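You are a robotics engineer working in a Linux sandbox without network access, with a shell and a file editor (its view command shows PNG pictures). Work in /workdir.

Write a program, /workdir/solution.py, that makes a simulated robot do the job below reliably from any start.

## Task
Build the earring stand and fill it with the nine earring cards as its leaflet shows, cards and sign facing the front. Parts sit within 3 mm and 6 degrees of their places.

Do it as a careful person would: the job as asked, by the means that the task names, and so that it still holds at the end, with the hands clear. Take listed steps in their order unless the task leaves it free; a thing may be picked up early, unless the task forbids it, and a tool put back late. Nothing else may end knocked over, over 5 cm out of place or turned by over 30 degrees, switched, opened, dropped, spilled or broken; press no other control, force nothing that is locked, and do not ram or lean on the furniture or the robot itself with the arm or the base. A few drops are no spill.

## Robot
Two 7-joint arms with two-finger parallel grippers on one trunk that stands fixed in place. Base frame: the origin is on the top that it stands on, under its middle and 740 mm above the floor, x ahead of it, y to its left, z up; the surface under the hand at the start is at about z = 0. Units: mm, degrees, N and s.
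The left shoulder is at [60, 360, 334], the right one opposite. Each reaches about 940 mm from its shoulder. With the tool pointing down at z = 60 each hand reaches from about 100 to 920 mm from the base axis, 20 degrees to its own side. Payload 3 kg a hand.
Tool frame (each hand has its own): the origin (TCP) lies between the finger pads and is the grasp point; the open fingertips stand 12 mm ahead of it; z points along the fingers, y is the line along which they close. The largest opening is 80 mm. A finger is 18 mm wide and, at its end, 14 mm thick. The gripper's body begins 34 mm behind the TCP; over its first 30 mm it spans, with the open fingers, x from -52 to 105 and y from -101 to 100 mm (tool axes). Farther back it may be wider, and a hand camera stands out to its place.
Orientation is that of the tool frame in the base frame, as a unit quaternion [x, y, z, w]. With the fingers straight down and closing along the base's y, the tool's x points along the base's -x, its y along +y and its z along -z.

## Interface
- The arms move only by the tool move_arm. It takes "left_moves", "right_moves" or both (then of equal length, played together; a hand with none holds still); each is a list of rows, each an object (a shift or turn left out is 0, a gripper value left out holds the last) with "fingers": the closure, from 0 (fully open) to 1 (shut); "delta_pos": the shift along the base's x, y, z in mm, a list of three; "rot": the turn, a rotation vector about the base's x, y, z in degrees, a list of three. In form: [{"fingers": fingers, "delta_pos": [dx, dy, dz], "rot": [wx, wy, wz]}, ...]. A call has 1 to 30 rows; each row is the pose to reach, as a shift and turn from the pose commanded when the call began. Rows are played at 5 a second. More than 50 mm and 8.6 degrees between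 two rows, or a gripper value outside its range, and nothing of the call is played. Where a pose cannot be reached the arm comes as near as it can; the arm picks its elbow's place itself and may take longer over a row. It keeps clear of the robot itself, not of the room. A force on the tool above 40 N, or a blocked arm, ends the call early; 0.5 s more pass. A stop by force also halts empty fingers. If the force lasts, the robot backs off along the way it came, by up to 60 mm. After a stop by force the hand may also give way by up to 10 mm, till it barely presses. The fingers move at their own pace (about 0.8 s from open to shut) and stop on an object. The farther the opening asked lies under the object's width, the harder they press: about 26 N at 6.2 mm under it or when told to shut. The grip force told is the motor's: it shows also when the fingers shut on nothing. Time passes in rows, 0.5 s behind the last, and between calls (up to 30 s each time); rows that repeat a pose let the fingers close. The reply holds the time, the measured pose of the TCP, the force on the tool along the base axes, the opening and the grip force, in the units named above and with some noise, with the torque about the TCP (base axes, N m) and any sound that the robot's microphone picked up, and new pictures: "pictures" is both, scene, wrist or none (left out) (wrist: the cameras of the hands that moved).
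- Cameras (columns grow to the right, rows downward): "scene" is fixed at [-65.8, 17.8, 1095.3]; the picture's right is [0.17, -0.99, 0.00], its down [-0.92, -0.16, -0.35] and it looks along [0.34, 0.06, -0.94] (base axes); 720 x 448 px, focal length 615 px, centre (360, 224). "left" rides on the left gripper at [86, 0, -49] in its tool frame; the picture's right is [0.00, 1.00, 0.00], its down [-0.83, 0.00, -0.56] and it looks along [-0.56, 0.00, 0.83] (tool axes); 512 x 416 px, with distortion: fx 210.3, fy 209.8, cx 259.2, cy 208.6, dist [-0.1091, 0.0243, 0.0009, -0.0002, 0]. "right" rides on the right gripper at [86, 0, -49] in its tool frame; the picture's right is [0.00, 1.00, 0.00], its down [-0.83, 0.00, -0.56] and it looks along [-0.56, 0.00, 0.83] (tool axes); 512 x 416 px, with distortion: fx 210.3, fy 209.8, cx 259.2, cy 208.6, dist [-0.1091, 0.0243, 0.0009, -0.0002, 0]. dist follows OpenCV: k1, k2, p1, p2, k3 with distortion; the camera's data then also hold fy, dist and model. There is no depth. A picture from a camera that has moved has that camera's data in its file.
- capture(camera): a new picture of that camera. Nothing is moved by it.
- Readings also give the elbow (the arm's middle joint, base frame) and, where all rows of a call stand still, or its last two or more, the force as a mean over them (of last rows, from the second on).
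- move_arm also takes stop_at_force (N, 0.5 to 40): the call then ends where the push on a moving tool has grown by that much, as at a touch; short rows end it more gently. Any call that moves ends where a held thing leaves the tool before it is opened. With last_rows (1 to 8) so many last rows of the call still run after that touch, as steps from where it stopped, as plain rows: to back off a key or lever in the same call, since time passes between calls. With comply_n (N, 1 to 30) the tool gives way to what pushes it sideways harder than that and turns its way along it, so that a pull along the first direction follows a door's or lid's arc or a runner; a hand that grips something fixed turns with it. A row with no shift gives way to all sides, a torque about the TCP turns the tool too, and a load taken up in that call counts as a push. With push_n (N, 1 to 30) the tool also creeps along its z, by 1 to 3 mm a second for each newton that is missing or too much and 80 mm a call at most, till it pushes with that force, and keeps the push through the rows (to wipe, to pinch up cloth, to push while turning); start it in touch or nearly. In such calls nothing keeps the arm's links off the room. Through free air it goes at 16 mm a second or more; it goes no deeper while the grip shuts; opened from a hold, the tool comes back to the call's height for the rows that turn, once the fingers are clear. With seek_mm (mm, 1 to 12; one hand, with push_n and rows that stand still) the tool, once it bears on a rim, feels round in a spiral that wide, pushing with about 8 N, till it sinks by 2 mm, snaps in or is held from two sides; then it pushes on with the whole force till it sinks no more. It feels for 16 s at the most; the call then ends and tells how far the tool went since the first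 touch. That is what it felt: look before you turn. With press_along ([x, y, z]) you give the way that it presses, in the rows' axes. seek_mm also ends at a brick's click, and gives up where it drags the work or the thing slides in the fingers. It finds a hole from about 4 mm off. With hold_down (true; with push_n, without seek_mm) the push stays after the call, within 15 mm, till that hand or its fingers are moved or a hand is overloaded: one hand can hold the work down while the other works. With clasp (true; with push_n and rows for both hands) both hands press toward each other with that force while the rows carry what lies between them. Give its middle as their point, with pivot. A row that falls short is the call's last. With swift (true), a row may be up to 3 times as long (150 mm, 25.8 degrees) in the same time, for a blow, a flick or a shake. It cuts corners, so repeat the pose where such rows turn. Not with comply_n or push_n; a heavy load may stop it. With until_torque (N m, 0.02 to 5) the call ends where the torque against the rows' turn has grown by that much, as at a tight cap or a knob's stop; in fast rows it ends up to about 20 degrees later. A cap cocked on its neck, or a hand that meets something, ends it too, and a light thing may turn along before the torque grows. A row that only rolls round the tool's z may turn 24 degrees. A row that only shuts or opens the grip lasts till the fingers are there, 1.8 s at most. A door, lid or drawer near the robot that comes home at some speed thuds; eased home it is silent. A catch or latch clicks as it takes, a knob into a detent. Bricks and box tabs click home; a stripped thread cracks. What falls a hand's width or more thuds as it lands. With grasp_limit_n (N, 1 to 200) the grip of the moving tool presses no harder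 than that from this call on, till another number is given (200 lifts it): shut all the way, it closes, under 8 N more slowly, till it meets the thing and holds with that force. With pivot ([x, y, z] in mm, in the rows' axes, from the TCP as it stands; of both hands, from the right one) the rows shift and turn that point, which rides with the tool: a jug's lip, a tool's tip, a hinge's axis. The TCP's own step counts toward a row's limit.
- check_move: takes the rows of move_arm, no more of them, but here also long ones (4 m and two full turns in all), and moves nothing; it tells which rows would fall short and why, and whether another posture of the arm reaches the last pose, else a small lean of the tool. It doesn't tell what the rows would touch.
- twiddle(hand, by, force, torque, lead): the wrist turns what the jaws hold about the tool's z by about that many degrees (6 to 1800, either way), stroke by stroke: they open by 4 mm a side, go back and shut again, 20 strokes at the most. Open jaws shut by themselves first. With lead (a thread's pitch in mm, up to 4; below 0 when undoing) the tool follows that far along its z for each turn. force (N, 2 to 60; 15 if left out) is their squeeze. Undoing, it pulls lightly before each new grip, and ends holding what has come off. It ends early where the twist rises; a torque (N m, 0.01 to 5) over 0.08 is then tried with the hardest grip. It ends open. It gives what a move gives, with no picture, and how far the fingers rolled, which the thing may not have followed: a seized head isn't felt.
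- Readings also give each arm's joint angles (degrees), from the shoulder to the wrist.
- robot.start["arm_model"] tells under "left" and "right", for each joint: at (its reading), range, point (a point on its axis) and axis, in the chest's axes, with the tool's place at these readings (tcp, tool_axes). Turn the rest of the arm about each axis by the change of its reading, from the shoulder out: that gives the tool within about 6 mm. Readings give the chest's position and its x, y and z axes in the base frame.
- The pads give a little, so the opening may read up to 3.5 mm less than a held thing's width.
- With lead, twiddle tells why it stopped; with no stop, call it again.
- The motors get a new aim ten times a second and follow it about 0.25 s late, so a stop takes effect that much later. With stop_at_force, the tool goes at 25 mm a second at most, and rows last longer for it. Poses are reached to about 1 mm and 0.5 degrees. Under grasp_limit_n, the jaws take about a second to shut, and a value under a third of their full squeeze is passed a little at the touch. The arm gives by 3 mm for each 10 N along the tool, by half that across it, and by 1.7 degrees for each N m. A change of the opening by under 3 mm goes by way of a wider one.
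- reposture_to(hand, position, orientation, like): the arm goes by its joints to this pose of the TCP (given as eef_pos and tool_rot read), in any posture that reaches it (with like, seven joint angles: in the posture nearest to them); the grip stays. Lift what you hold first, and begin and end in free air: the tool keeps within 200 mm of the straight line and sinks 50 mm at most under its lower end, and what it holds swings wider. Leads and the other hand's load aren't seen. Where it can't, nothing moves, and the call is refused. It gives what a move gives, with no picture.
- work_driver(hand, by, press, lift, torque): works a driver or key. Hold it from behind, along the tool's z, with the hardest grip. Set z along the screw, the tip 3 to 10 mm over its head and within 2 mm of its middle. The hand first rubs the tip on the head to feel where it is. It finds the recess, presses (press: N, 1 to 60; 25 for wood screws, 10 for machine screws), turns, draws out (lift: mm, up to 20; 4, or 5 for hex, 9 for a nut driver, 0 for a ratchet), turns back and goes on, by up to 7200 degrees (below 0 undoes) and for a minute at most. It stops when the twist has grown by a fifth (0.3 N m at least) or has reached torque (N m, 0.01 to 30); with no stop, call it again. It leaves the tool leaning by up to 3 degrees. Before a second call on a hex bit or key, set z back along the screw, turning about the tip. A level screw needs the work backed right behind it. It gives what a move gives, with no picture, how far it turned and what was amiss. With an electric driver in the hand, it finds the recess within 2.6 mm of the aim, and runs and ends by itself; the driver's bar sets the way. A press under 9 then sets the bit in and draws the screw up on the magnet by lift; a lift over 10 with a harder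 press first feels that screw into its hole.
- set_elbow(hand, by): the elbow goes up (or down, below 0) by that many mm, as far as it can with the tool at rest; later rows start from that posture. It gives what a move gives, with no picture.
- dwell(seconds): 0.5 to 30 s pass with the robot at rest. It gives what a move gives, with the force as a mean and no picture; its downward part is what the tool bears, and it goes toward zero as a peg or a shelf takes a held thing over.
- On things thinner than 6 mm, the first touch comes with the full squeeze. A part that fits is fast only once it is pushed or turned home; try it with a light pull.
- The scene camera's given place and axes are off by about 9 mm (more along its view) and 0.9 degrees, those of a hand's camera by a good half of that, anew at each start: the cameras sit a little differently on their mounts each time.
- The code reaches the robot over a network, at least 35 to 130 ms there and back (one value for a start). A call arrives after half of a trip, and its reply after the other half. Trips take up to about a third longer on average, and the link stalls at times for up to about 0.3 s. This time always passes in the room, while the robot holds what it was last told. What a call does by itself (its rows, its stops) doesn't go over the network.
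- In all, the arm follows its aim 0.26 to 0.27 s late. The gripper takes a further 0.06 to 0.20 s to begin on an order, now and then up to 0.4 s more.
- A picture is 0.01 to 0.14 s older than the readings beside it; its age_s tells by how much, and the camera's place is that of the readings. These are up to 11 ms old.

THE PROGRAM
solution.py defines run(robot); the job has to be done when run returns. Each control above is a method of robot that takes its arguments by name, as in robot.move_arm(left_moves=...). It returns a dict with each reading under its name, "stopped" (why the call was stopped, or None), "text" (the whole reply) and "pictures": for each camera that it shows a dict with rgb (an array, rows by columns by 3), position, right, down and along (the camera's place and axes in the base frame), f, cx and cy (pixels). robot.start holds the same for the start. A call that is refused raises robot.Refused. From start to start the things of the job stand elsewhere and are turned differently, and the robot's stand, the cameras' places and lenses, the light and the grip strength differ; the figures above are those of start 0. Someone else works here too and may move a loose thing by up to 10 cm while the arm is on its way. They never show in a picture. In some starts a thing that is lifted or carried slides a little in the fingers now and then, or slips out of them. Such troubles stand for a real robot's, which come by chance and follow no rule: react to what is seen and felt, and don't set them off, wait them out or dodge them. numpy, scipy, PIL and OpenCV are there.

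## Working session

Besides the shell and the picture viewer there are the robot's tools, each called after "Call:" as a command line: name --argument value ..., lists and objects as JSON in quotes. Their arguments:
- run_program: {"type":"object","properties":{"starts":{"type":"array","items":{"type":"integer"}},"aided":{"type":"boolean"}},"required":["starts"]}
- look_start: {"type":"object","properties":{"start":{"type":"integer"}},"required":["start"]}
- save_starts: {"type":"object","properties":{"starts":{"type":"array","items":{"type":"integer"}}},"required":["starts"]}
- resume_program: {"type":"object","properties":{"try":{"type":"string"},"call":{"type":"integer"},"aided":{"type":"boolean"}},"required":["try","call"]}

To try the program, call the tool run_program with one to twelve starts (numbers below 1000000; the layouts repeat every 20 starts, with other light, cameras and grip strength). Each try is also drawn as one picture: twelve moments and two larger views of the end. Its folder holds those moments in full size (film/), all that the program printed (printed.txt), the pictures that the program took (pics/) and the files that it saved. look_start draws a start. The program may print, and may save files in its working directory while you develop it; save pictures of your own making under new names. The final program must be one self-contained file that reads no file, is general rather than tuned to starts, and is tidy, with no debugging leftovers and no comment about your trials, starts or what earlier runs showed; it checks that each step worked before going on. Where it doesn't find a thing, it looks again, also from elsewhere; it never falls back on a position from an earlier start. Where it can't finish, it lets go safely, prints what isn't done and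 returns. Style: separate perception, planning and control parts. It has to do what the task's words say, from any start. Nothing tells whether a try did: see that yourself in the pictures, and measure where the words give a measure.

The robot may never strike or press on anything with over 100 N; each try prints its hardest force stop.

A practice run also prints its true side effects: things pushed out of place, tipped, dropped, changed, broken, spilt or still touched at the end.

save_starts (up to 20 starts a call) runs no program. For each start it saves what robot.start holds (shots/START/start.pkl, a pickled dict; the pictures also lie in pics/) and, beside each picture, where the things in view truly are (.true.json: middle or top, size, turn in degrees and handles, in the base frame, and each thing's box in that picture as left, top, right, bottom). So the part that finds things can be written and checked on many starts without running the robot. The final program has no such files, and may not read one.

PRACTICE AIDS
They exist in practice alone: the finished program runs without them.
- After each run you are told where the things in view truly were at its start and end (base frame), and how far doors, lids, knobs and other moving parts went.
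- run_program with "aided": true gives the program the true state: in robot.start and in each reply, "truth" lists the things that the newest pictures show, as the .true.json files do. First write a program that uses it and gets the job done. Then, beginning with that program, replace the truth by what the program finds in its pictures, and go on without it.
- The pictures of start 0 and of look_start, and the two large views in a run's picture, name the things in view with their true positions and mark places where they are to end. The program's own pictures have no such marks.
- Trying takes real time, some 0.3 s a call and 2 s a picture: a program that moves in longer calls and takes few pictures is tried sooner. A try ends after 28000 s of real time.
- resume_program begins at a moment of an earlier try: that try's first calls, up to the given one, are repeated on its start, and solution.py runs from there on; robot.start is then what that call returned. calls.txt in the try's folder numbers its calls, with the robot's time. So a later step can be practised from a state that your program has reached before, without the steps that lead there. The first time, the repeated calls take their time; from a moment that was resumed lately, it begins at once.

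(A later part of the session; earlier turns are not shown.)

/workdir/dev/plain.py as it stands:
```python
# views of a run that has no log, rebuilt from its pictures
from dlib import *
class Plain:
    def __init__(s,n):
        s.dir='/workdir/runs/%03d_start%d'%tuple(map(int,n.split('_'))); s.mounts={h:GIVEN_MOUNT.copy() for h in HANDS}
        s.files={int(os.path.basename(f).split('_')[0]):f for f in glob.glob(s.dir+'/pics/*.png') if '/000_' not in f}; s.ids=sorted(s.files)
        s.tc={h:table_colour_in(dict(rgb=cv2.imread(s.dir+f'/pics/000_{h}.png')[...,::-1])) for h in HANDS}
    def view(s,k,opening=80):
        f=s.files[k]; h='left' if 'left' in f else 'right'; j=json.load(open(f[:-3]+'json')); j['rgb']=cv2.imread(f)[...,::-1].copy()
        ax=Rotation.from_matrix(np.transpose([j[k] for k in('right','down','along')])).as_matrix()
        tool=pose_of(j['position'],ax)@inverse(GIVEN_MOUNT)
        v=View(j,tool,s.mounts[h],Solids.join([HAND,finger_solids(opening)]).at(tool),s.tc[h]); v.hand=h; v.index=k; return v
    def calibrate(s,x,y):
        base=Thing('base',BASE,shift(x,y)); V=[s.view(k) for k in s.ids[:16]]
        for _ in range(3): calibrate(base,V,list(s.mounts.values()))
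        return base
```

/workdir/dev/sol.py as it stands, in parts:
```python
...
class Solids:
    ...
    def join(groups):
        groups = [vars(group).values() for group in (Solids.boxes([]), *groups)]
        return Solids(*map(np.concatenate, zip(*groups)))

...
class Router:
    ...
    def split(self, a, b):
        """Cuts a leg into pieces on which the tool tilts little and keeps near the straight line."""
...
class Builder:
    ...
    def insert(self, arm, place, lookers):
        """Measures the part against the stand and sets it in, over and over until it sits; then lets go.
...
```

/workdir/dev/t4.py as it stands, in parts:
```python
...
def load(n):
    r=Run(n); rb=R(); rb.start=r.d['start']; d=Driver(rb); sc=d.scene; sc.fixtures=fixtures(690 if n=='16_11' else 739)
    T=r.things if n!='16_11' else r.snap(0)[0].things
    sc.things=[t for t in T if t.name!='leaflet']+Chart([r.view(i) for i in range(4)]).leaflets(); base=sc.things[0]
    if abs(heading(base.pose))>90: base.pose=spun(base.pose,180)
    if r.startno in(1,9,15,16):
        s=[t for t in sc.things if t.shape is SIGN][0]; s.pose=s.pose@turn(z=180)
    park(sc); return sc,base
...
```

View /workdir/view/a.png

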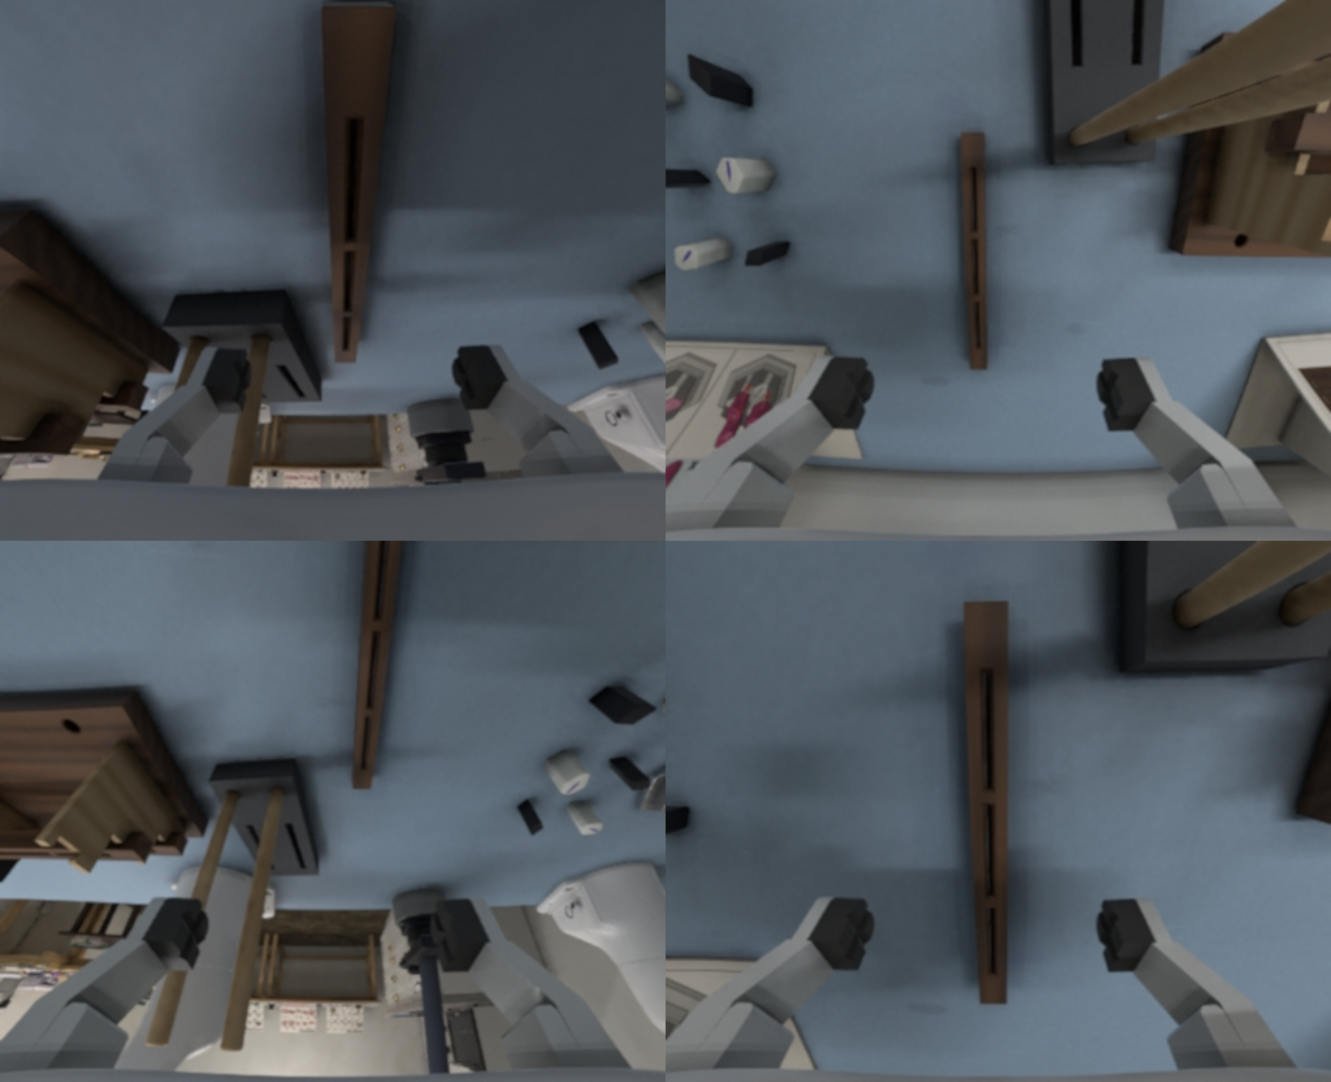

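Call:
run_program --starts '[227,228,229,230,231,232,233,234]'

```text
start 227: the program ran to its end; ended at 1567 s after 985 calls; force stops 0; side effects: none; picture: runs/055_start227/film.png
truly, at the start (base frame, mm): stepped cheek middle [366.0, -134.0, 66.0], turned -88.0 degrees; sign post middle [466.0, -131.0, 112.0], turned -88.0 degrees; stepped cheek middle [368.0, -178.0, 66.0], turned -88.0 degrees; sign post middle [468.0, -175.0, 112.0], turned -88.0 degrees; slotted rail middle [359.0, -248.0, 10.0], turned 3.0 degrees; slotted rail middle [411.0, -308.0, 10.0], turned -170.0 degrees; slotted rail middle [309.0, -391.0, 10.0], turned -169.0 degrees; earring sign middle [460.0, 275.0, 18.0], turned -90.0 degrees; pink drop earring card middle [301.0, 330.0, 38.0], turned -104.0 degrees; daisy earring card middle [315.0, 388.0, 38.0], turned -104.0 degrees; pink drop earring card middle [344.0, 319.0, 38.0], turned -104.0 degrees; daisy earring card middle [359.0, 377.0, 38.0], turned -104.0 degrees; yellow hoop earring card middle [286.0, 273.0, 38.0], turned -104.0 degrees; daisy earring card middle [402.0, 366.0, 38.0], turned -104.0 degrees; yellow hoop earring card middle [330.0, 262.0, 38.0], turned -104.0 degrees; pink drop earring card middle [388.0, 308.0, 38.0], turned -104.0 degrees
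truly, at the end (base frame, mm): stepped cheek middle [322.0, 127.0, 66.0], turned -90.0 degrees; sign post middle [400.0, 90.0, 112.0], turned -90.0 degrees; stepped cheek middle [321.0, -67.0, 66.0], turned -90.0 degrees; sign post middle [400.0, -30.0, 112.0], turned -90.0 degrees; slotted rail middle [275.0, 30.0, 55.0], turned 90.0 degrees; slotted rail middle [321.0, 30.0, 89.0], turned -90.0 degrees; slotted rail middle [368.0, 30.0, 123.0], turned -90.0 degrees; earring sign middle [400.0, 29.0, 216.0], turned -90.0 degrees; pink drop earring card middle [270.0, 89.0, 87.0], turned -90.0 degrees; daisy earring card middle [317.0, -29.0, 121.0], turned -90.0 degrees; pink drop earring card middle [364.0, 30.0, 155.0], turned -90.0 degrees; daisy earring card middle [270.0, 30.0, 87.0], turned -90.0 degrees; yellow hoop earring card middle [364.0, -29.0, 155.0], turned -90.0 degrees; daisy earring card middle [317.0, 88.0, 121.0], turned -90.0 degrees; yellow hoop earring card middle [364.0, 89.0, 155.0], turned -90.0 degrees; pink drop earring card middle [270.0, -29.0, 87.0], turned -90.0 degrees
The stand is built and filled.

start 228: the program ran to its end; ended at 1630 s after 953 calls; force stops 0; side effects: none; picture: runs/055_start228/film.png
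truly, at the start (base frame, mm): stepped cheek middle [281.0, -202.0, 66.0], turned -91.0 degrees; sign post middle [381.0, -203.0, 112.0], turned -91.0 degrees; stepped cheek middle [281.0, -246.0, 66.0], turned -91.0 degrees; sign post middle [381.0, -247.0, 112.0], turned -91.0 degrees; slotted rail middle [350.0, -298.0, 10.0], turned -3.0 degrees; slotted rail middle [236.0, -352.0, 10.0], turned 3.0 degrees; slotted rail middle [392.0, -427.0, 10.0], turned -18.0 degrees; earring sign middle [442.0, 261.0, 18.0], turned -87.0 degrees; pink drop earring card middle [275.0, 216.0, 38.0], turned -81.0 degrees; daisy earring card middle [266.0, 274.0, 38.0], turned -81.0 degrees; pink drop earring card middle [320.0, 223.0, 38.0], turned -81.0 degrees; daisy earring card middle [310.0, 281.0, 38.0], turned -81.0 degrees; yellow hoop earring card middle [285.0, 157.0, 38.0], turned -81.0 degrees; daisy earring card middle [355.0, 288.0, 38.0], turned -81.0 degrees; yellow hoop earring card middle [329.0, 165.0, 38.0], turned -81.0 degrees; pink drop earring card middle [364.0, 230.0, 38.0], turned -81.0 degrees
truly, at the end (base frame, mm): stepped cheek middle [322.0, -117.0, 66.0], turned -90.0 degrees; sign post middle [400.0, 40.0, 112.0], turned -90.0 degrees; stepped cheek middle [322.0, 77.0, 66.0], turned -90.0 degrees; sign post middle [400.0, -80.0, 112.0], turned -89.0 degrees; slotted rail middle [369.0, -20.0, 123.0], turned 90.0 degrees; slotted rail middle [275.0, -20.0, 55.0], turned -90.0 degrees; slotted rail middle [322.0, -20.0, 89.0], turned 90.0 degrees; earring sign middle [401.0, -20.0, 216.0], turned -90.0 degrees; pink drop earring card middle [270.0, -78.0, 87.0], turned -90.0 degrees; daisy earring card middle [318.0, 40.0, 121.0],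 turned -90.0 degrees; pink drop earring card middle [270.0, 40.0, 87.0], turned -90.0 degrees; daisy earring card middle [317.0, -79.0, 121.0], turned -90.0 degrees; yellow hoop earring card middle [365.0, 40.0, 155.0], turned -90.0 degrees; daisy earring card middle [270.0, -19.0, 87.0], turned -90.0 degrees; yellow hoop earring card middle [317.0, -21.0, 121.0], turned -90.0 degrees; pink drop earring card middle [365.0, -19.0, 155.0], turned -90.0 degrees
The stand is built and filled.

start 229: the program ran to its end; ended at 1406 s after 868 calls; force stops 0; side effects: none; picture: runs/055_start229/film.png
truly, at the start (base frame, mm): stepped cheek middle [301.0, -247.0, 66.0], turned -91.0 degrees; sign post middle [401.0, -248.0, 112.0], turned -91.0 degrees; stepped cheek middle [300.0, -291.0, 66.0], turned -91.0 degrees; sign post middle [400.0, -292.0, 112.0], turned -91.0 degrees; slotted rail middle [295.0, -345.0, 10.0], turned -6.0 degrees; slotted rail middle [355.0, -396.0, 10.0], turned 0.0 degrees; slotted rail middle [326.0, -478.0, 10.0], turned -23.0 degrees; earring sign middle [433.0, 207.0, 18.0], turned 115.0 degrees; pink drop earring card middle [196.0, 205.0, 38.0], turned -97.0 degrees; daisy earring card middle [203.0, 263.0, 38.0], turned -97.0 degrees; pink drop earring card middle [241.0, 199.0, 38.0], turned -97.0 degrees; daisy earring card middle [247.0, 258.0, 38.0], turned -97.0 degrees; yellow hoop earring card middle [189.0, 146.0, 38.0], turned -97.0 degrees; daisy earring card middle [292.0, 253.0, 38.0], turned -97.0 degrees; yellow hoop earring card middle [234.0, 141.0, 38.0], turned -97.0 degrees; pink drop earring card middle [285.0, 194.0, 38.0], turned -97.0 degrees
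truly, at the end (base frame, mm): stepped cheek middle [322.0, 27.0, 66.0], turned -90.0 degrees; sign post middle [400.0, -130.0, 112.0], turned -90.0 degrees; stepped cheek middle [322.0, -167.0, 66.0], turned -90.0 degrees; sign post middle [400.0, -10.0, 112.0], turned 0.0 degrees; slotted rail middle [321.0, -70.0, 89.0], turned 90.0 degrees; slotted rail middle [368.0, -70.0, 123.0], turned 90.0 degrees; slotted rail middle [274.0, -70.0, 55.0], turned 90.0 degrees; earring sign middle [401.0, -70.0, 216.0], turned -90.0 degrees; pink drop earring card middle [364.0, -70.0, 155.0], turned -90.0 degrees; daisy earring card middle [317.0, -129.0, 121.0], turned -90.0 degrees; pink drop earring card middle [270.0, -11.0, 87.0], turned -90.0 degrees; daisy earring card middle [317.0, -12.0, 121.0], turned -90.0 degrees; yellow hoop earring card middle [317.0, -70.0, 121.0], turned -90.0 degrees; daisy earring card middle [270.0, -69.0, 87.0], turned -90.0 degrees; yellow hoop earring card middle [364.0, -129.0, 155.0], turned -90.0 degrees; pink drop earring card middle [270.0, -128.0, 87.0], turned -90.0 degrees
The stand is built and filled.

start 230: the program ran to its end; ended at 1688 s after 1033 calls; force stops 2, the hardest at 53 N; side effects: none; picture: runs/055_start230/film.png
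truly, at the start (base frame, mm): stepped cheek middle [422.0, -197.0, 66.0], turned -92.0 degrees; sign post middle [522.0, -201.0, 112.0], turned -92.0 degrees; stepped cheek middle [420.0, -240.0, 66.0], turned -92.0 degrees; sign post middle [520.0, -244.0, 112.0], turned -92.0 degrees; slotted rail middle [414.0, -305.0, 10.0], turned -2.0 degrees; slotted rail middle [356.0, -350.0, 10.0], turned 3.0 degrees; slotted rail middle [320.0, -436.0, 10.0], turned -6.0 degrees; earring sign middle [474.0, 196.0, 18.0], turned -98.0 degrees; pink drop earring card middle [285.0, 240.0, 38.0], turned -75.0 degrees; daisy earring card middle [269.0, 297.0, 38.0], turned -75.0 degrees; pink drop earring card middle [328.0, 252.0, 38.0], turned -75.0 degrees; daisy earring card middle [313.0, 309.0, 38.0], turned -75.0 degrees; yellow hoop earring card middle [301.0, 183.0, 38.0], turned -75.0 degrees; daisy earring card middle [356.0, 321.0, 38.0], turned -75.0 degrees; yellow hoop earring card middle [344.0, 195.0, 38.0], turned -75.0 degrees; pink drop earring card middle [372.0, 264.0, 38.0], turned -75.0 degrees
truly, at the end (base frame, mm): stepped cheek middle [322.0, 77.0, 66.0], turned -90.0 degrees; sign post middle [400.0, 40.0, 112.0], turned -90.0 degrees; stepped cheek middle [322.0, -117.0, 66.0], turned -90.0 degrees; sign post middle [400.0, -80.0, 112.0], turned -59.0 degrees; slotted rail middle [274.0, -20.0, 55.0], turned 90.0 degrees; slotted rail middle [321.0, -20.0, 89.0], turned 90.0 degrees; slotted rail middle [368.0, -20.0, 123.0], turned 90.0 degrees; earring sign middle [401.0, -20.0, 216.0], turned -90.0 degrees; pink drop earring card middle [364.0, -20.0, 155.0], turned -90.0 degrees; daisy earring card middle [317.0, 39.0, 121.0],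 turned -90.0 degrees; pink drop earring card middle [270.0, -79.0, 87.0], turned -90.0 degrees; daisy earring card middle [317.0, -79.0, 121.0], turned -90.0 degrees; yellow hoop earring card middle [364.0, 39.0, 155.0], turned -90.0 degrees; daisy earring card middle [270.0, -21.0, 87.0], turned -90.0 degrees; yellow hoop earring card middle [317.0, -20.0, 121.0], turned -90.0 degrees; pink drop earring card middle [270.0, 39.0, 87.0], turned -90.0 degrees
top rail: the left arm was stopped on its way
The stand is built and filled.

start 231: the program ran to its end; ended at 1535 s after 894 calls; force stops 0; side effects: none; picture: runs/055_start231/film.png
truly, at the start (base frame, mm): stepped cheek middle [188.0, -125.0, 66.0], turned -81.0 degrees; sign post middle [287.0, -109.0, 112.0], turned -81.0 degrees; stepped cheek middle [195.0, -168.0, 66.0], turned -81.0 degrees; sign post middle [294.0, -153.0, 112.0], turned -81.0 degrees; slotted rail middle [540.0, 16.0, 10.0], turned 65.0 degrees; slotted rail middle [494.0, -152.0, 10.0], turned 175.0 degrees; slotted rail middle [443.0, -222.0, 10.0], turned 1.0 degrees; earring sign middle [410.0, 325.0, 18.0], turned -90.0 degrees; pink drop earring card middle [248.0, 371.0, 38.0], turned -105.0 degrees; daisy earring card middle [264.0, 428.0, 38.0], turned -105.0 degrees; pink drop earring card middle [291.0, 360.0, 38.0], turned -105.0 degrees; daisy earring card middle [307.0, 416.0, 38.0], turned -105.0 degrees; yellow hoop earring card middle [232.0, 315.0, 38.0], turned -105.0 degrees; daisy earring card middle [350.0, 405.0, 38.0], turned -105.0 degrees; yellow hoop earring card middle [276.0, 303.0, 38.0], turned -105.0 degrees; pink drop earring card middle [335.0, 348.0, 38.0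], turned -105.0 degrees
truly, at the end (base frame, mm): stepped cheek middle [272.0, -17.0, 66.0], turned -90.0 degrees; sign post middle [350.0, 20.0, 112.0], turned -60.0 degrees; stepped cheek middle [272.0, 177.0, 66.0], turned -90.0 degrees; sign post middle [350.0, 140.0, 112.0], turned -60.0 degrees; slotted rail middle [224.0, 80.0, 55.0], turned 90.0 degrees; slotted rail middle [271.0, 80.0, 89.0], turned 90.0 degrees; slotted rail middle [318.0, 81.0, 123.0], turned -90.0 degrees; earring sign middle [350.0, 80.0, 216.0], turned -90.0 degrees; pink drop earring card middle [314.0, 80.0, 155.0], turned -90.0 degrees; daisy earring card middle [267.0, 139.0, 121.0], turned -90.0 degrees; pink drop earring card middle [220.0, 139.0, 87.0], turned -90.0 degrees; daisy earring card middle [267.0, 20.0, 121.0], turned -90.0 degrees; yellow hoop earring card middle [267.0, 80.0, 121.0], turned -90.0 degrees; daisy earring card middle [220.0, 80.0, 87.0], turned -90.0 degrees; yellow hoop earring card middle [314.0, 22.0, 155.0], turned -90.0 degrees; pink drop earring card middle [220.0, 22.0, 87.0], turned -90.0 degrees
The stand is built and filled.

start 232: the program ran to its end; ended at 2109 s after 1295 calls; force stops 0; side effects: none; picture: runs/055_start232/film.png
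truly, at the start (base frame, mm): stepped cheek middle [218.0, 262.0, 66.0], turned -86.0 degrees; sign post middle [318.0, 268.0, 112.0], turned -86.0 degrees; stepped cheek middle [221.0, 218.0, 66.0], turned -86.0 degrees; sign post middle [320.0, 224.0, 112.0], turned -86.0 degrees; slotted rail middle [349.0, 148.0, 10.0], turned -9.0 degrees; slotted rail middle [304.0, -18.0, 10.0], turned -3.0 degrees; slotted rail middle [309.0, 67.0, 10.0], turned 7.0 degrees; earring sign middle [463.0, 634.0, 18.0], turned -92.0 degrees; pink drop earring card middle [205.0, 677.0, 38.0], turned -91.0 degrees; daisy earring card middle [206.0, 736.0, 38.0], turned -91.0 degrees; pink drop earring card middle [250.0, 677.0, 38.0], turned -91.0 degrees; daisy earring card middle [251.0, 736.0, 38.0], turned -91.0 degrees; yellow hoop earring card middle [205.0, 618.0, 38.0], turned -91.0 degrees; daisy earring card middle [296.0, 735.0, 38.0], turned -91.0 degrees; yellow hoop earring card middle [250.0, 618.0, 38.0], turned -91.0 degrees; pink drop earring card middle [295.0, 676.0, 38.0], turned -91.0 degrees
truly, at the end (base frame, mm): stepped cheek middle [322.0, 333.0, 66.0], turned -90.0 degrees; sign post middle [400.0, 490.0, 112.0], turned -59.0 degrees; stepped cheek middle [321.0, 527.0, 66.0], turned -90.0 degrees; sign post middle [400.0, 370.0, 112.0], turned -61.0 degrees; slotted rail middle [275.0, 430.0, 55.0], turned -90.0 degrees; slotted rail middle [368.0, 430.0, 123.0], turned 90.0 degrees; slotted rail middle [321.0, 430.0, 89.0], turned -90.0 degrees; earring sign middle [401.0, 431.0, 216.0], turned -90.0 degrees; pink drop earring card middle [270.0, 488.0, 87.0], turned -90.0 degrees; daisy earring card middle [316.0, 489.0, 121.0], turned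 -90.0 degrees; pink drop earring card middle [270.0, 372.0, 87.0], turned -90.0 degrees; daisy earring card middle [317.0, 371.0, 121.0], turned -90.0 degrees; yellow hoop earring card middle [317.0, 430.0, 121.0], turned -90.0 degrees; daisy earring card middle [270.0, 430.0, 87.0], turned -90.0 degrees; yellow hoop earring card middle [364.0, 371.0, 155.0], turned -90.0 degrees; pink drop earring card middle [364.0, 429.0, 155.0], turned -90.0 degrees
The stand is built and filled.

start 233: the program ran to its end; ended at 1517 s after 939 calls; force stops 0; side effects: none; picture: runs/055_start233/film.png
truly, at the start (base frame, mm): stepped cheek middle [233.0, -232.0, 66.0], turned -96.0 degrees; sign post middle [332.0, -241.0, 112.0], turned -96.0 degrees; stepped cheek middle [228.0, -275.0, 66.0], turned -96.0 degrees; sign post middle [328.0, -285.0, 112.0], turned -96.0 degrees; slotted rail middle [492.0, -191.0, 10.0], turned 100.0 degrees; slotted rail middle [363.0, -352.0, 10.0], turned -11.0 degrees; slotted rail middle [360.0, -484.0, 10.0], turned 15.0 degrees; earring sign middle [460.0, 203.0, 18.0], turned -90.0 degrees; pink drop earring card middle [217.0, 163.0, 38.0], turned -70.0 degrees; daisy earring card middle [197.0, 218.0, 38.0], turned -70.0 degrees; pink drop earring card middle [260.0, 178.0, 38.0], turned -70.0 degrees; daisy earring card middle [239.0, 234.0, 38.0], turned -70.0 degrees; yellow hoop earring card middle [238.0, 107.0, 38.0], turned -70.0 degrees; daisy earring card middle [282.0, 249.0, 38.0], turned -70.0 degrees; yellow hoop earring card middle [280.0, 123.0, 38.0], turned -70.0 degrees; pink drop earring card middle [302.0, 194.0, 38.0], turned -70.0 degrees
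truly, at the end (base frame, mm): stepped cheek middle [322.0, -167.0, 66.0], turned -90.0 degrees; sign post middle [400.0, -130.0, 112.0], turned -90.0 degrees; stepped cheek middle [322.0, 27.0, 66.0], turned -90.0 degrees; sign post middle [400.0, -10.0, 112.0], turned -90.0 degrees; slotted rail middle [275.0, -69.0, 55.0], turned 90.0 degrees; slotted rail middle [369.0, -70.0, 123.0], turned 90.0 degrees; slotted rail middle [321.0, -70.0, 89.0], turned 90.0 degrees; earring sign middle [401.0, -70.0, 216.0], turned -90.0 degrees; pink drop earring card middle [270.0, -128.0, 87.0], turned -90.0 degrees; daisy earring card middle [317.0, -11.0, 121.0], turned -90.0 degrees; pink drop earring card middle [364.0, -69.0, 155.0], turned -90.0 degrees; daisy earring card middle [317.0, -129.0, 121.0], turned -90.0 degrees; yellow hoop earring card middle [364.0, -10.0, 155.0], turned -90.0 degrees; daisy earring card middle [270.0, -70.0, 87.0], turned -90.0 degrees; yellow hoop earring card middle [317.0, -70.0, 121.0], turned -90.0 degrees; pink drop earring card middle [270.0, -10.0, 87.0], turned -90.0 degrees
The stand is built and filled.

start 234: the program ran to its end; ended at 2060 s after 1329 calls; force stops 0; side effects: none; picture: runs/055_start234/film.png
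truly, at the start (base frame, mm): stepped cheek middle [203.0, 172.0, 66.0], turned -96.0 degrees; sign post middle [303.0, 162.0, 112.0], turned -96.0 degrees; stepped cheek middle [198.0, 128.0, 66.0], turned -96.0 degrees; sign post middle [298.0, 118.0, 112.0], turned -96.0 degrees; slotted rail middle [354.0, 70.0, 10.0], turned 0.0 degrees; slotted rail middle [336.0, -8.0, 10.0], turned -9.0 degrees; slotted rail middle [243.0, -116.0, 10.0], turned 1.0 degrees; earring sign middle [403.0, 629.0, 18.0], turned -96.0 degrees; pink drop earring card middle [230.0, 559.0, 38.0], turned -81.0 degrees; daisy earring card middle [221.0, 617.0, 38.0], turned -81.0 degrees; pink drop earring card middle [275.0, 565.0, 38.0], turned -81.0 degrees; daisy earring card middle [266.0, 624.0, 38.0], turned -81.0 degrees; yellow hoop earring card middle [239.0, 500.0, 38.0], turned -81.0 degrees; daisy earring card middle [310.0, 631.0, 38.0], turned -81.0 degrees; yellow hoop earring card middle [284.0, 507.0, 38.0], turned -81.0 degrees; pink drop earring card middle [319.0, 572.0, 38.0], turned -81.0 degrees
truly, at the end (base frame, mm): stepped cheek middle [322.0, 233.0, 66.0], turned -90.0 degrees; sign post middle [303.0, 161.0, 112.0], turned -96.0 degrees; stepped cheek middle [322.0, 427.0, 66.0], turned -90.0 degrees; sign post middle [298.0, 118.0, 112.0], turned -96.0 degrees; slotted rail middle [322.0, 330.0, 89.0], turned -90.0 degrees; slotted rail middle [276.0, 330.0, 55.0], turned 90.0 degrees; slotted rail middle [369.0, 330.0, 123.0], turned 90.0 degrees; earring sign middle [403.0, 629.0, 18.0], turned -96.0 degrees; pink drop earring card middle [230.0, 558.0, 38.0], turned -81.0 degrees; daisy earring card middle [317.0, 388.0, 121.0], turned -90.0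 degrees; pink drop earring card middle [274.0, 565.0, 38.0], turned -81.0 degrees; daisy earring card middle [265.0, 623.0, 38.0], turned -81.0 degrees; yellow hoop earring card middle [366.0, 388.0, 155.0], turned -90.0 degrees; daisy earring card middle [317.0, 270.0, 121.0], turned -90.0 degrees; yellow hoop earring card middle [365.0, 272.0, 155.0], turned -90.0 degrees; pink drop earring card middle [365.0, 330.0, 155.0], turned -90.0 degrees
right card on the top rail: the hoop card slipped out of the fingers
right card on the top rail: the hoop card is not to be found
right card on the top rail: the hoop card is not to be found
right card on the top rail: the hoop card is not to be found
right card on the top rail: the hoop card is not to be found
right card on the top rail: the hoop card is not to be found
right card on the top rail: the hoop card is not to be found
right card on the top rail: the hoop card is not to be found
Stopping: the middle card on the middle rail could not be set in
Not done: middle card on the middle rail, left card on the bottom rail, middle card on the bottom rail, right card on the bottom rail, left post, right post, sign
```

View /workdir/runs/055_start234/film.png

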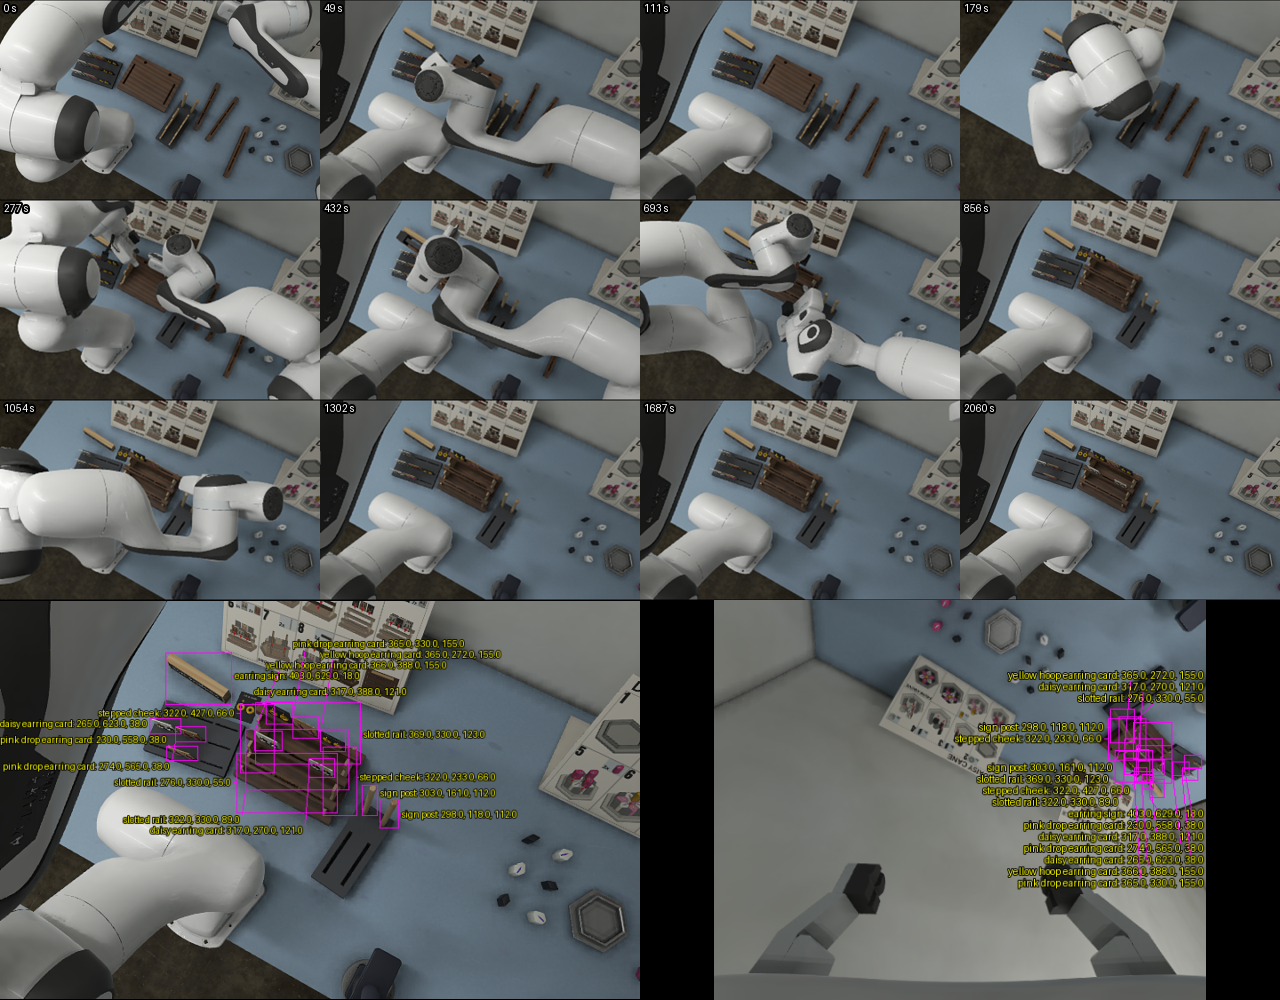

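View /workdir/runs/055_start230/film.png

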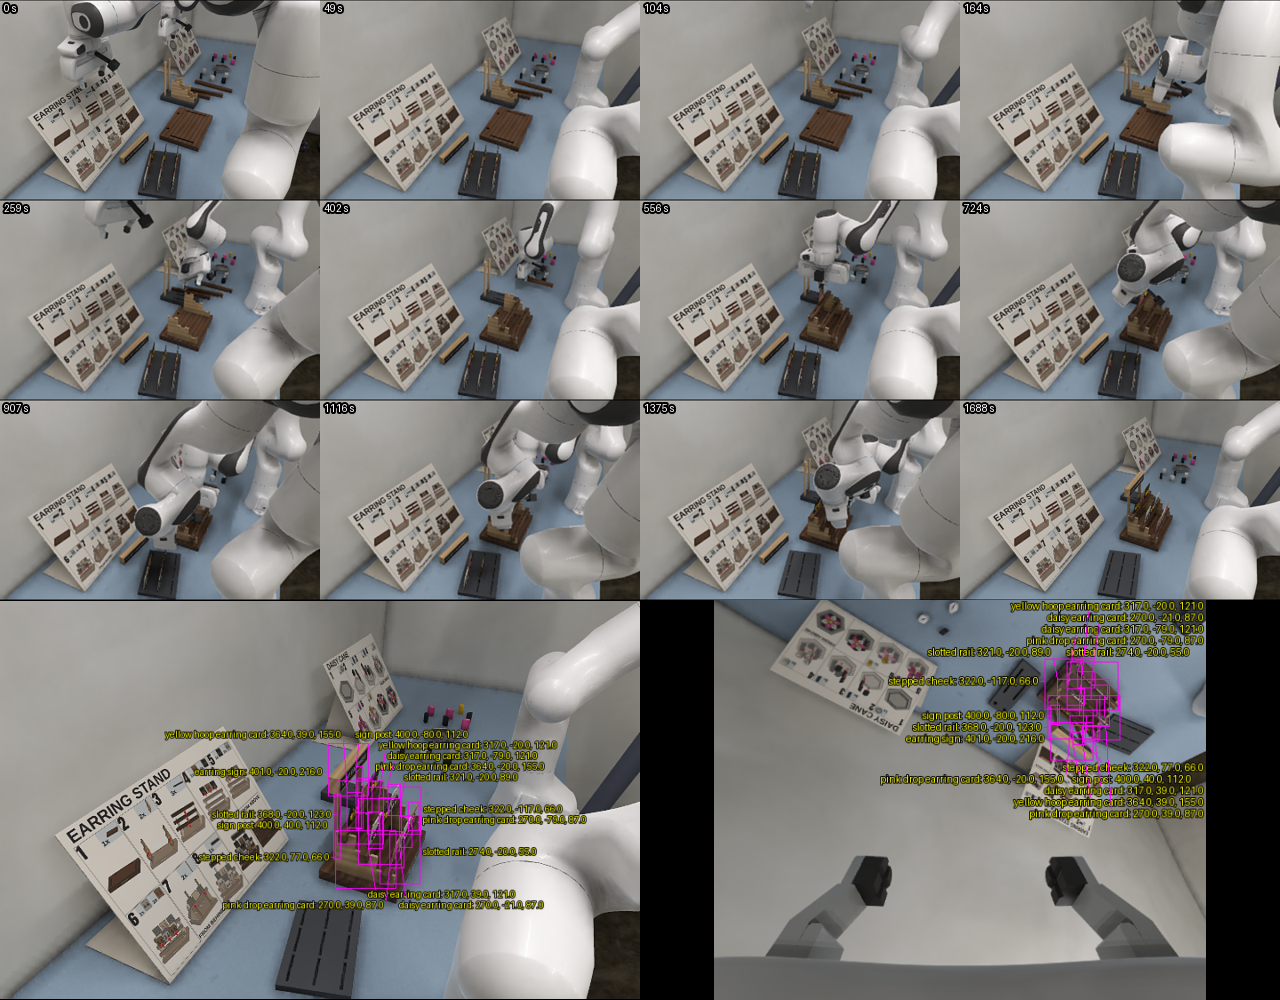

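```bash
cd /workdir; grep -v "s \(move_arm\|reposture_to\|capture\|dwell\)$" runs/055_start230/calls.txt | head; dev/py - <<'E'
import sys; sys.path.insert(0,'dev')
from plain import *
p=Plain('55_230')
L=[l.split() for l in open(p.dir+'/calls.txt')]
caps=[int(l[0]) for l in L if 'capture' in l]
for k,c in zip(p.ids,caps):
    if 200<c<420:
        j=json.load(open(p.files[k][:-3]+'json')); print(k,c,L[c-1][1],p.files[k].split('_')[-1][:1],np.round(j['position']),np.round(j['along'],2))
print(' '.join(f'{l[0]}:{l[3][:3]}' for l in L[250:380]))
E
```

```text
249 212 359.9 r [321. -89. 200.] [ 0.    0.31 -0.95]
252 214 361.2 l [273. 172. 224.] [ 0.48 -0.74 -0.48]
260 222 375.3 r [321. -88. 200.] [ 0.    0.31 -0.95]
262 224 376.5 l [273. 172. 224.] [ 0.48 -0.74 -0.48]
274 235 393.4 r [ 282. -432.  114.] [ 0.44 -0.05 -0.9 ]
317 275 452.2 l [413. 561. 438.] [ 0.26  0.   -0.96]
320 278 456.0 l [413. 173. 438.] [ 0.27 -0.   -0.96]
326 284 463.6 r [ 406. -556.  437.] [ 0.27 -0.   -0.96]
329 287 467.2 r [ 405. -166.  437.] [ 0.26 -0.   -0.96]
337 294 476.2 r [324. -45. 585.] [ 0.56 -0.   -0.83]
339 296 477.4 l [314. 156. 595.] [ 0.49 -0.81 -0.33]
358 314 502.9 r [369. -59. 224.] [ 0.    0.44 -0.9 ]
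360 316 504.1 l [280. 178. 214.] [ 0.63 -0.72 -0.3 ]
368 324 518.4 r [370. -60. 223.] [-0.    0.44 -0.9 ]
370 326 519.6 l [280. 178. 214.] [ 0.63 -0.72 -0.3 ]
381 336 539.2 r [313. 158. 176.] [-0.15  0.54 -0.83]
398 352 567.8 r [ 370. -107.  263.] [ 0.    0.56 -0.83]
400 354 569.0 l [278.  92. 258.] [ 0.7  -0.42 -0.58]
430 383 605.2 r [324. -46. 585.] [ 0.56  0.   -0.83]
432 385 606.4 l [415.  87. 543.] [ 0.26 -0.91 -0.32]
458 410 642.6 r [ 370. -107.  269.] [-0.    0.57 -0.82]
460 412 643.8 l [300. 107. 258.] [ 0.61 -0.54 -0.58]
251:rep 252:rep 253:rep 254:rep 255:rep 256:rep 257:rep 258:rep 259:rep 260:rep 261:rep 262:rep 263:rep 264:rep 265:rep 266:rep 267:rep 268:rep 269:rep 270:rep 271:rep 272:rep 273:rep 274:mov 275:cap 276:rep 277:dwe 278:cap 279:rep 280:rep 281:rep 282:rep 283:dwe 284:cap 285:rep 286:dwe 287:cap 288:rep 289:rep 290:rep 291:rep 292:rep 293:dwe 294:cap 295:dwe 296:cap 297:rep 298:rep 299:rep 300:rep 301:rep 302:mov 303:rep 304:rep 305:rep 306:rep 307:rep 308:rep 309:rep 310:rep 311:rep 312:rep 313:dwe 314:cap 315:dwe 316:cap 317:mov 318:mov 319:mov 320:mov 321:mov 322:mov 323:mov 324:cap 325:dwe 326:cap 327:rep 328:rep 329:rep 330:rep 331:rep 332:mov 333:rep 334:rep 335:mov 336:cap 337:mov 338:mov 339:mov 340:mov 341:mov 342:rep 343:mov 344:rep 345:rep 346:rep 347:rep 348:rep 349:rep 350:rep 351:dwe 352:cap 353:dwe 354:cap 355:rep 356:rep 357:rep 358:rep 359:rep 360:rep 361:rep 362:rep 363:rep 364:rep 365:rep 366:rep 367:rep 368:rep 369:rep 370:rep 371:rep 372:rep 373:rep 374:rep 375:rep 376:rep 377:rep 378:rep 379:rep 380:rep
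```

```bash
cd /workdir; cp solution.py dev/final_054.py; sed -n '236,276p' runs/055_start230/calls.txt | awk '{printf "%s:%s:%s ", $1, $2, substr($4,1,3)}'; echo; cat dev/src/22_find.py
```

```text
236:394.8:mov 237:398.2:mov 238:399.6:mov 239:401.9:mov 240:403.8:rep 241:406.4:rep 242:407.5:rep 243:409.7:mov 244:412.1:rep 245:413.4:rep 246:415.1:rep 247:416.9:rep 248:418.1:rep 249:419.5:rep 250:420.7:rep 251:421.8:rep 252:422.9:rep 253:424.2:rep 254:425.3:rep 255:426.5:rep 256:427.6:rep 257:429.9:rep 258:431.1:rep 259:432.9:rep 260:434.4:rep 261:436.6:rep 262:437.9:rep 263:439.1:rep 264:440.3:rep 265:441.5:rep 266:442.6:rep 267:443.7:rep 268:444.9:rep 269:446.0:rep 270:447.1:rep 271:448.2:rep 272:449.6:rep 273:451.1:rep 274:452.1:mov 275:452.2:cap 276:454.8:rep 
def on_table(shift_by, turn_by):
    """The spread of a thing that stays flat on the table."""
    return np.array([shift_by, shift_by, 0, 0, 0, turn_by], float)


def best_views(views, points, count=3):
    """Those views that show the points largest."""
    sizes = [view.shows(points, Solids.boxes([])).mean() / length(view.pose[:3, 3] - points.mean(0)) for view in views]
    return [views[k] for k in np.argsort(sizes)[::-1][:count] if sizes[k] > 0]


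def mean_under(layer, mask):
    """For each cell the layer's mean under the mask, laid with its middle on that cell."""
    return cv2.filter2D(layer, -1, np.float32(mask / mask.sum()), borderType=cv2.BORDER_CONSTANT)


CLUTTER_HEIGHT = 38.0


class Chart:
    """A stretch of the table as seen from straight above, put together from several views."""
    CELL = 3.0

    def __init__(self, views, low=(60, -1000), high=(820, 1000)):
        self.views = views
        self.grid = np.stack(np.meshgrid(*map(np.arange, low, high, [self.CELL] * 2), [0.0], indexing="ij"), -1)[:, :, 0]

    def layer(self, materials, height, cover=Solids.boxes([]), unseen=0.0):
        """For each cell at that height: how much it looks like one of the materials."""
        points = (self.grid + height * Z).astype(np.float32)
        coarse = points[2::4, 2::4]
        total, weights = 1e-6 * unseen, 1e-6
        for view in self.views:
            rays = view.pose[:3, 3] - coarse
            shown = view.shows(coarse.reshape(-1, 3), cover).reshape(coarse.shape[:2])
            weight = cv2.resize(shown * unit(rays)[..., 2] ** 4 * 300 / length(rays), points.shape[1::-1])
            tones = view.tones(points)
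            total = total + weight * np.max([likeness(tones, material) for material in materials], axis=0)
            weights = weights + weight
        return (total / weights).astype(np.float32)

    def peaks(self, score, yaws, reach, spacing, least):
        """Yields the frames at which a pattern fits, the best first. score(cells) rates the pattern at each cell,
        given the places of the cells round it in the pattern's axes."""
        count = int(reach / self.CELL)
        cells = np.moveaxis(np.mgrid[-count:count + 1, -count:count + 1], 0, -1) * self.CELL
        scores, best = np.zeros((2, *self.grid.shape[:2]))
        for yaw in yaws:
            rating = score(cells @ turn(z=yaw)[:2, :2])
            best[rating > scores] = yaw
            scores = np.maximum(scores, rating)
        while scores.max() > least:
            cell = np.unravel_index(scores.argmax(), scores.shape)
            frame = shift(*self.grid[cell]) @ turn(z=best[cell])
            yield frame
            scores[(np.abs(carry(inverse(frame), self.grid))[..., :2] < spacing).all(-1)] = 0

    def spots(self, shape, attitude=None, floor=0.0):
        """Yields the poses at which the shape may lie in that attitude, the likeliest first."""
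        centred = (shift() if attitude is None else attitude) @ shift(*-shape.middle)
        half = np.abs(carry(centred, shape.corners)).max(0)
        layer = self.layer([shape.material] + ["black"] * (shape is RACK), floor + half[2])
        gap = 3 + 0.5 * half[2]

        def score(cells):
            outside = (np.abs(cells) - half[:2]).max(-1)
            return mean_under(layer, outside < 1) - mean_under(layer, (outside > gap) & (outside < gap + 12))

        for frame in self.peaks(score, range(-90, 90, 4), length(half[:2]) + gap + 15, half[:2] + 12, 0.15):
            yield frame @ shift(z=floor + half[2]) @ centred

    def leaflets(self):
        """White boards that lean back from a straight foot on the table."""
        white, table = self.layer(["white"], 0), self.layer(["table"], 0)
        half, limit = LEAFLET.high[1] - 12, self.far_edge() - 90

        def score(cells):
            along = np.abs(cells[..., 1]) < half
            board, before = along & (np.abs(cells[..., 0] - 20) < 20), along & (np.abs(cells[..., 0] + 12) < 12)
            return (mean_under(white, board) * (1 - mean_under(table, board)) * (1 - mean_under(white, before))
                    * (mean_under(table, before) > 0.45) * (self.grid[..., 0] < limit))

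        return [Thing("leaflet", LEAFLET, frame @ turn(y=LEAFLET_LEAN))
                for frame in self.peaks(score, range(-24, 25, 2), half + 20, (200, 2 * half), 0.4)]

    def clutter(self, known):
        """Low boxes over the small things on the table that are none of the known ones."""
        table = self.layer(["table"], CLUTTER_HEIGHT / 2, known.grown(14), unseen=1.0)
        _, _, blobs, _ = cv2.connectedComponentsWithStats(cv2.medianBlur(np.uint8(table < 0.3), 3))
        corners = [(self.grid[i, j], self.grid[i + rows - 1, j + columns - 1])
                   for j, i, columns, rows, area in blobs[1:] if area > 12 and max(rows, columns) < 60]
        return Solids.boxes([(a[0] - 4, b[0] + 4, a[1] - 4, b[1] + 4, 0, CLUTTER_HEIGHT) for a, b in corners
                             if known.distances([(a + b) / 2]).min() > 30])

    def far_edge(self):
        """How far ahead the table reaches."""
        table = cv2.medianBlur(np.uint8(self.layer(["table"], 0) > 0.4), 7)
        return np.percentile((table * self.grid[..., 0]).max(0)[table.any(0)], 92)


def base_at(pose):
    return [Thing("base", BASE, pose)]


def holder_at(pose):
    block = Thing("parts block", HOLDER, pose)
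    return ([block] + [Thing("cheek", CHEEK, pose @ shift(-24, 22 * side, 6), block) for side in SIDES]
            + [Thing("post", POST, pose @ shift(76, 22 * side, 6), block) for side in SIDES])


def rack_at(pose, views):
    """The card block and its cards, each of the kind that its colour tells."""
    group = [Thing("card block", RACK, pose)]
    for row, column in itertools.product((-1, 0, 1), repeat=2):
        slot = pose @ shift(45 * row, CARD_PITCH * column, 5)
        group.append(Thing("card", CARDS["hoop"], slot @ CARD_AT_REST, group[0]))
    for card in group[1:]:
        points = carry(card.pose, card.shape.inner)
        cover = solids_of(other for other in group if other is not card)
        votes = dict.fromkeys(CARDS, 0.0)
        for view in views:
            tones = view.tones(points[view.shows(points, cover)])
            facing = abs(dot(unit(view.pose[:3, 3] - card.middle), card.pose[:3, 0]))
            for kind, shape in CARDS.items():
                votes[kind] += facing ** 2 * likeness(tones, shape.material).sum()
        kind = max(votes, key=votes.get)
        card.name, card.shape = f"{kind} card", CARDS[kind]
    return group


def overlaps(thing, things):
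    """Whether the thing reaches into another one. A leaflet's box has room to spare."""
    others = Solids.join(solids_of([other]).grown(-15 * (other.shape is LEAFLET)) for other in things if other is not thing)
    return thing.shape.solids.at(thing.pose).gaps(others, 1).min(initial=0) < -4


def find(build, spots, views, things, yaws=(0,), most=6):
    """Builds a group of things at each spot in turn. Returns the first that the pictures bear out, or []."""
    for spot in itertools.islice(spots, most):
        results = []
        for yaw in yaws:
            frame = shift(*spot[:2, 3]) @ turn(z=heading(spot))
            group = build(spun(spot, yaw))
            near = best_views(views, carry(group[0].pose, group[0].shape.inner))
            if near:
                results.append((locate(Freedom(group, frame, on_table(8, 5)), near, things + group, widenings=(1, 1)), group))
        agreed, group = max(results, key=lambda result: result[0], default=(0, []))
        if agreed > CERTAIN or agreed > FOUND and not overlaps(group[0], things):
            return group
    return []


def calibrate(base, views, mounts):
    """Finds how the cameras sit on the hands, and where the base is, from views of the base."""
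    agreeing = []
    for view in best_views(views, carry(base.pose, BASE.inner), len(views)):
        seen = replace(base)
        freedom = Freedom([seen], seen.pose, (9, 9, 7, 0.4, 0.4, 1.5))
        if locate(freedom, [view], []) > 0.6 and freedom.doubt() < 6:
            view.slack = view.slack @ inverse(view.pose) @ base.pose @ inverse(seen.pose) @ view.pose
            agreeing.append(view)
        else:
            view.slack = shift()
    refine([Freedom([base], base.pose, on_table(20, 5))], agreeing, [], mounts=mounts)
    base.open_flips = BASE.flips
    settle_flip(base, agreeing, [])


def traces(chart, material, things, fixed):
    """A function that rates rows of points: how well all the chart's views show the material there, rather than
    what lies behind, and how near the chart's middle they are. A view in which a point is hidden has no say."""
    backdrops = [("table", Solids.boxes([])), (None, fixed)]
    for thing in things:
        shape = thing.shape
        backdrops += [(None if shape is LEAFLET else shape.material, shape.solids.at(thing.pose).grown(1)),
                      (None, Solids.join([shape.trim, shape.hollows]).at(thing.pose).grown(1.2))]
    cells, layers = chart.grid.reshape(-1, 3) + 0.1 * Z, []
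    for view in chart.views:
        eye, tones = view.pose[:3, 3], view.tones(chart.grid).reshape(-1, 3)
        shares = np.array([solids.free_shares(eye, cells) for _, solids in backdrops])
        likenesses = {other: likeness(tones, other) for other in MATERIALS}
        usual = np.choose(shares.argmin(0), [likenesses.get(other, 1.0) for other, _ in backdrops])
        say = view.shows(cells, Solids.boxes([])) * (likenesses[material] * (1 - 0.75 * usual) - 0.2)
        layers.append((eye, np.float32(np.c_[say, eye[2] * (1 - shares.min(0))]).reshape(*chart.grid.shape[:2], 2)))

    def seen_from(eye, layer, points):
        shadows = eye + (points - eye) * eye[2] / np.maximum(eye[2] - points[..., 2:], 1)
        seen = cv2.remap(layer, np.float32((shadows - cells[0])[..., 1::-1] / chart.CELL), None, cv2.INTER_LINEAR)
        return seen[..., 0] * (points[..., 2] > seen[..., 1] - 2)

    def rating(points):
        astray = length(points - cells.mean(0)) / length(cells[0] - cells.mean(0))
        return np.mean([seen_from(eye, layer, points) for eye, layer in layers], axis=0) - 0.6 * astray ** 2

    return rating


def likely_poses(part, chart, things, fixed, climbers=60, trials=50):
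    """Yields poses at which a part may have come to rest, the likeliest first. They are drawn at random round
    the points with the most traces, most of them with one face down, and bettered in ever smaller steps."""
    shape, rating, random = part.shape, traces(chart, part.shape.material, things, fixed), np.random.default_rng(0)
    skin = shape.edges.point - shape.edges.normals.sum(1) * np.minimum(shape.size / 2, 2.5)
    probes = np.r_[random.choice(skin, 30), shape.inner[:18]] - shape.middle
    middles = random.choice(chart.grid.reshape(-1, 3), (300, 300)) + random.exponential(40, (300, 300, 1)) * Z
    middles = random.choice(middles.reshape(-1, 3)[np.argsort(-rating(middles).ravel())[:100]], (climbers, trials))
    turns = (Rotation.from_rotvec(random.uniform(0, 7, (climbers * trials, 1)) * Z)
             * Rotation.create_group("O")[random.integers(24, size=climbers * trials)])
    for step in np.geomspace(24, 1.5, 20):
        points = probes @ turns.as_matrix().transpose(0, 2, 1) + middles.reshape(-1, 1, 3)
        score = rating(points).mean(1).reshape(climbers, trials)
        best = (np.arange(climbers) * trials + score.argmax(1))[np.argsort(-score.max(1))]
        noise = random.normal(0, step, (climbers, trials, 6)) * np.linspace(0, 1.3, trials)[:, None]
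        middles = middles.reshape(-1, 1, 3)[best] + noise[..., :3] / 2
        turns = Rotation.from_rotvec(noise[..., 3:].reshape(-1, 3), degrees=True) * turns[np.repeat(best, trials)]
    for middle, rotation in zip(middles[:, 0], turns[::trials].as_matrix()):
        yield pose_of(middle, rotation) @ shift(*-shape.middle)


def anyhow(part):
    """The freedom of a fallen part: it is least well known along its length, and in its turn about that."""
    size = part.shape.size
    turns = 250 / (size.sum() - size)
    return Freedom([part], part.pose @ shift(*part.shape.middle), np.r_[2 + size / 15, 1 + turns])


def rolled_level(pose):
    """The pose turned about its own z until its y is level."""
    return pose @ turn(z=np.degrees(np.arctan2(pose[2, 1], pose[2, 0])))


def fits_near(part, pose, views, things):
    """Yields (agreement, pose) for the good fits of the part near that pose and near its look-alikes.
    Only a part that stands on edge may reach into another thing, which then has a slot there."""
    part.pose = pose
    for flip in (shift(), *part.shape.near_flips):
        part.pose = part.pose @ flip
        agreed = locate(anyhow(part), views, things, widenings=(0, 1, 2))
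        if agreed < FOUND:
            return
        on_edge = abs(part.pose[2, part.shape.size.argmin()]) < 0.3
        if part.corners[:, 2].min() > -4 and (on_edge or not overlaps(part, things)):
            yield agreed, part.pose


def best_fits(part, poses, views, things, most=5):
    """Fits the part at each of the poses that differ. Returns the poses of the good fits, the best first."""
    fits, tried, before, shape = [], [], part.pose, part.shape
    for pose in poses:
        twins = (other @ flip for other in tried for flip in (shift(), *shape.flips))
        if all(length(carry(pose - twin, shape.corners)).max() > 15 for twin in twins):
            tried.append(pose)
            fits = sorted([*fits, *fits_near(part, pose, views, things)], key=lambda fit: -fit[0])
            if len(tried) == most or fits and fits[0][0] > 0.85:
                break
    part.pose = before
    return [pose for _, pose in fits]
```

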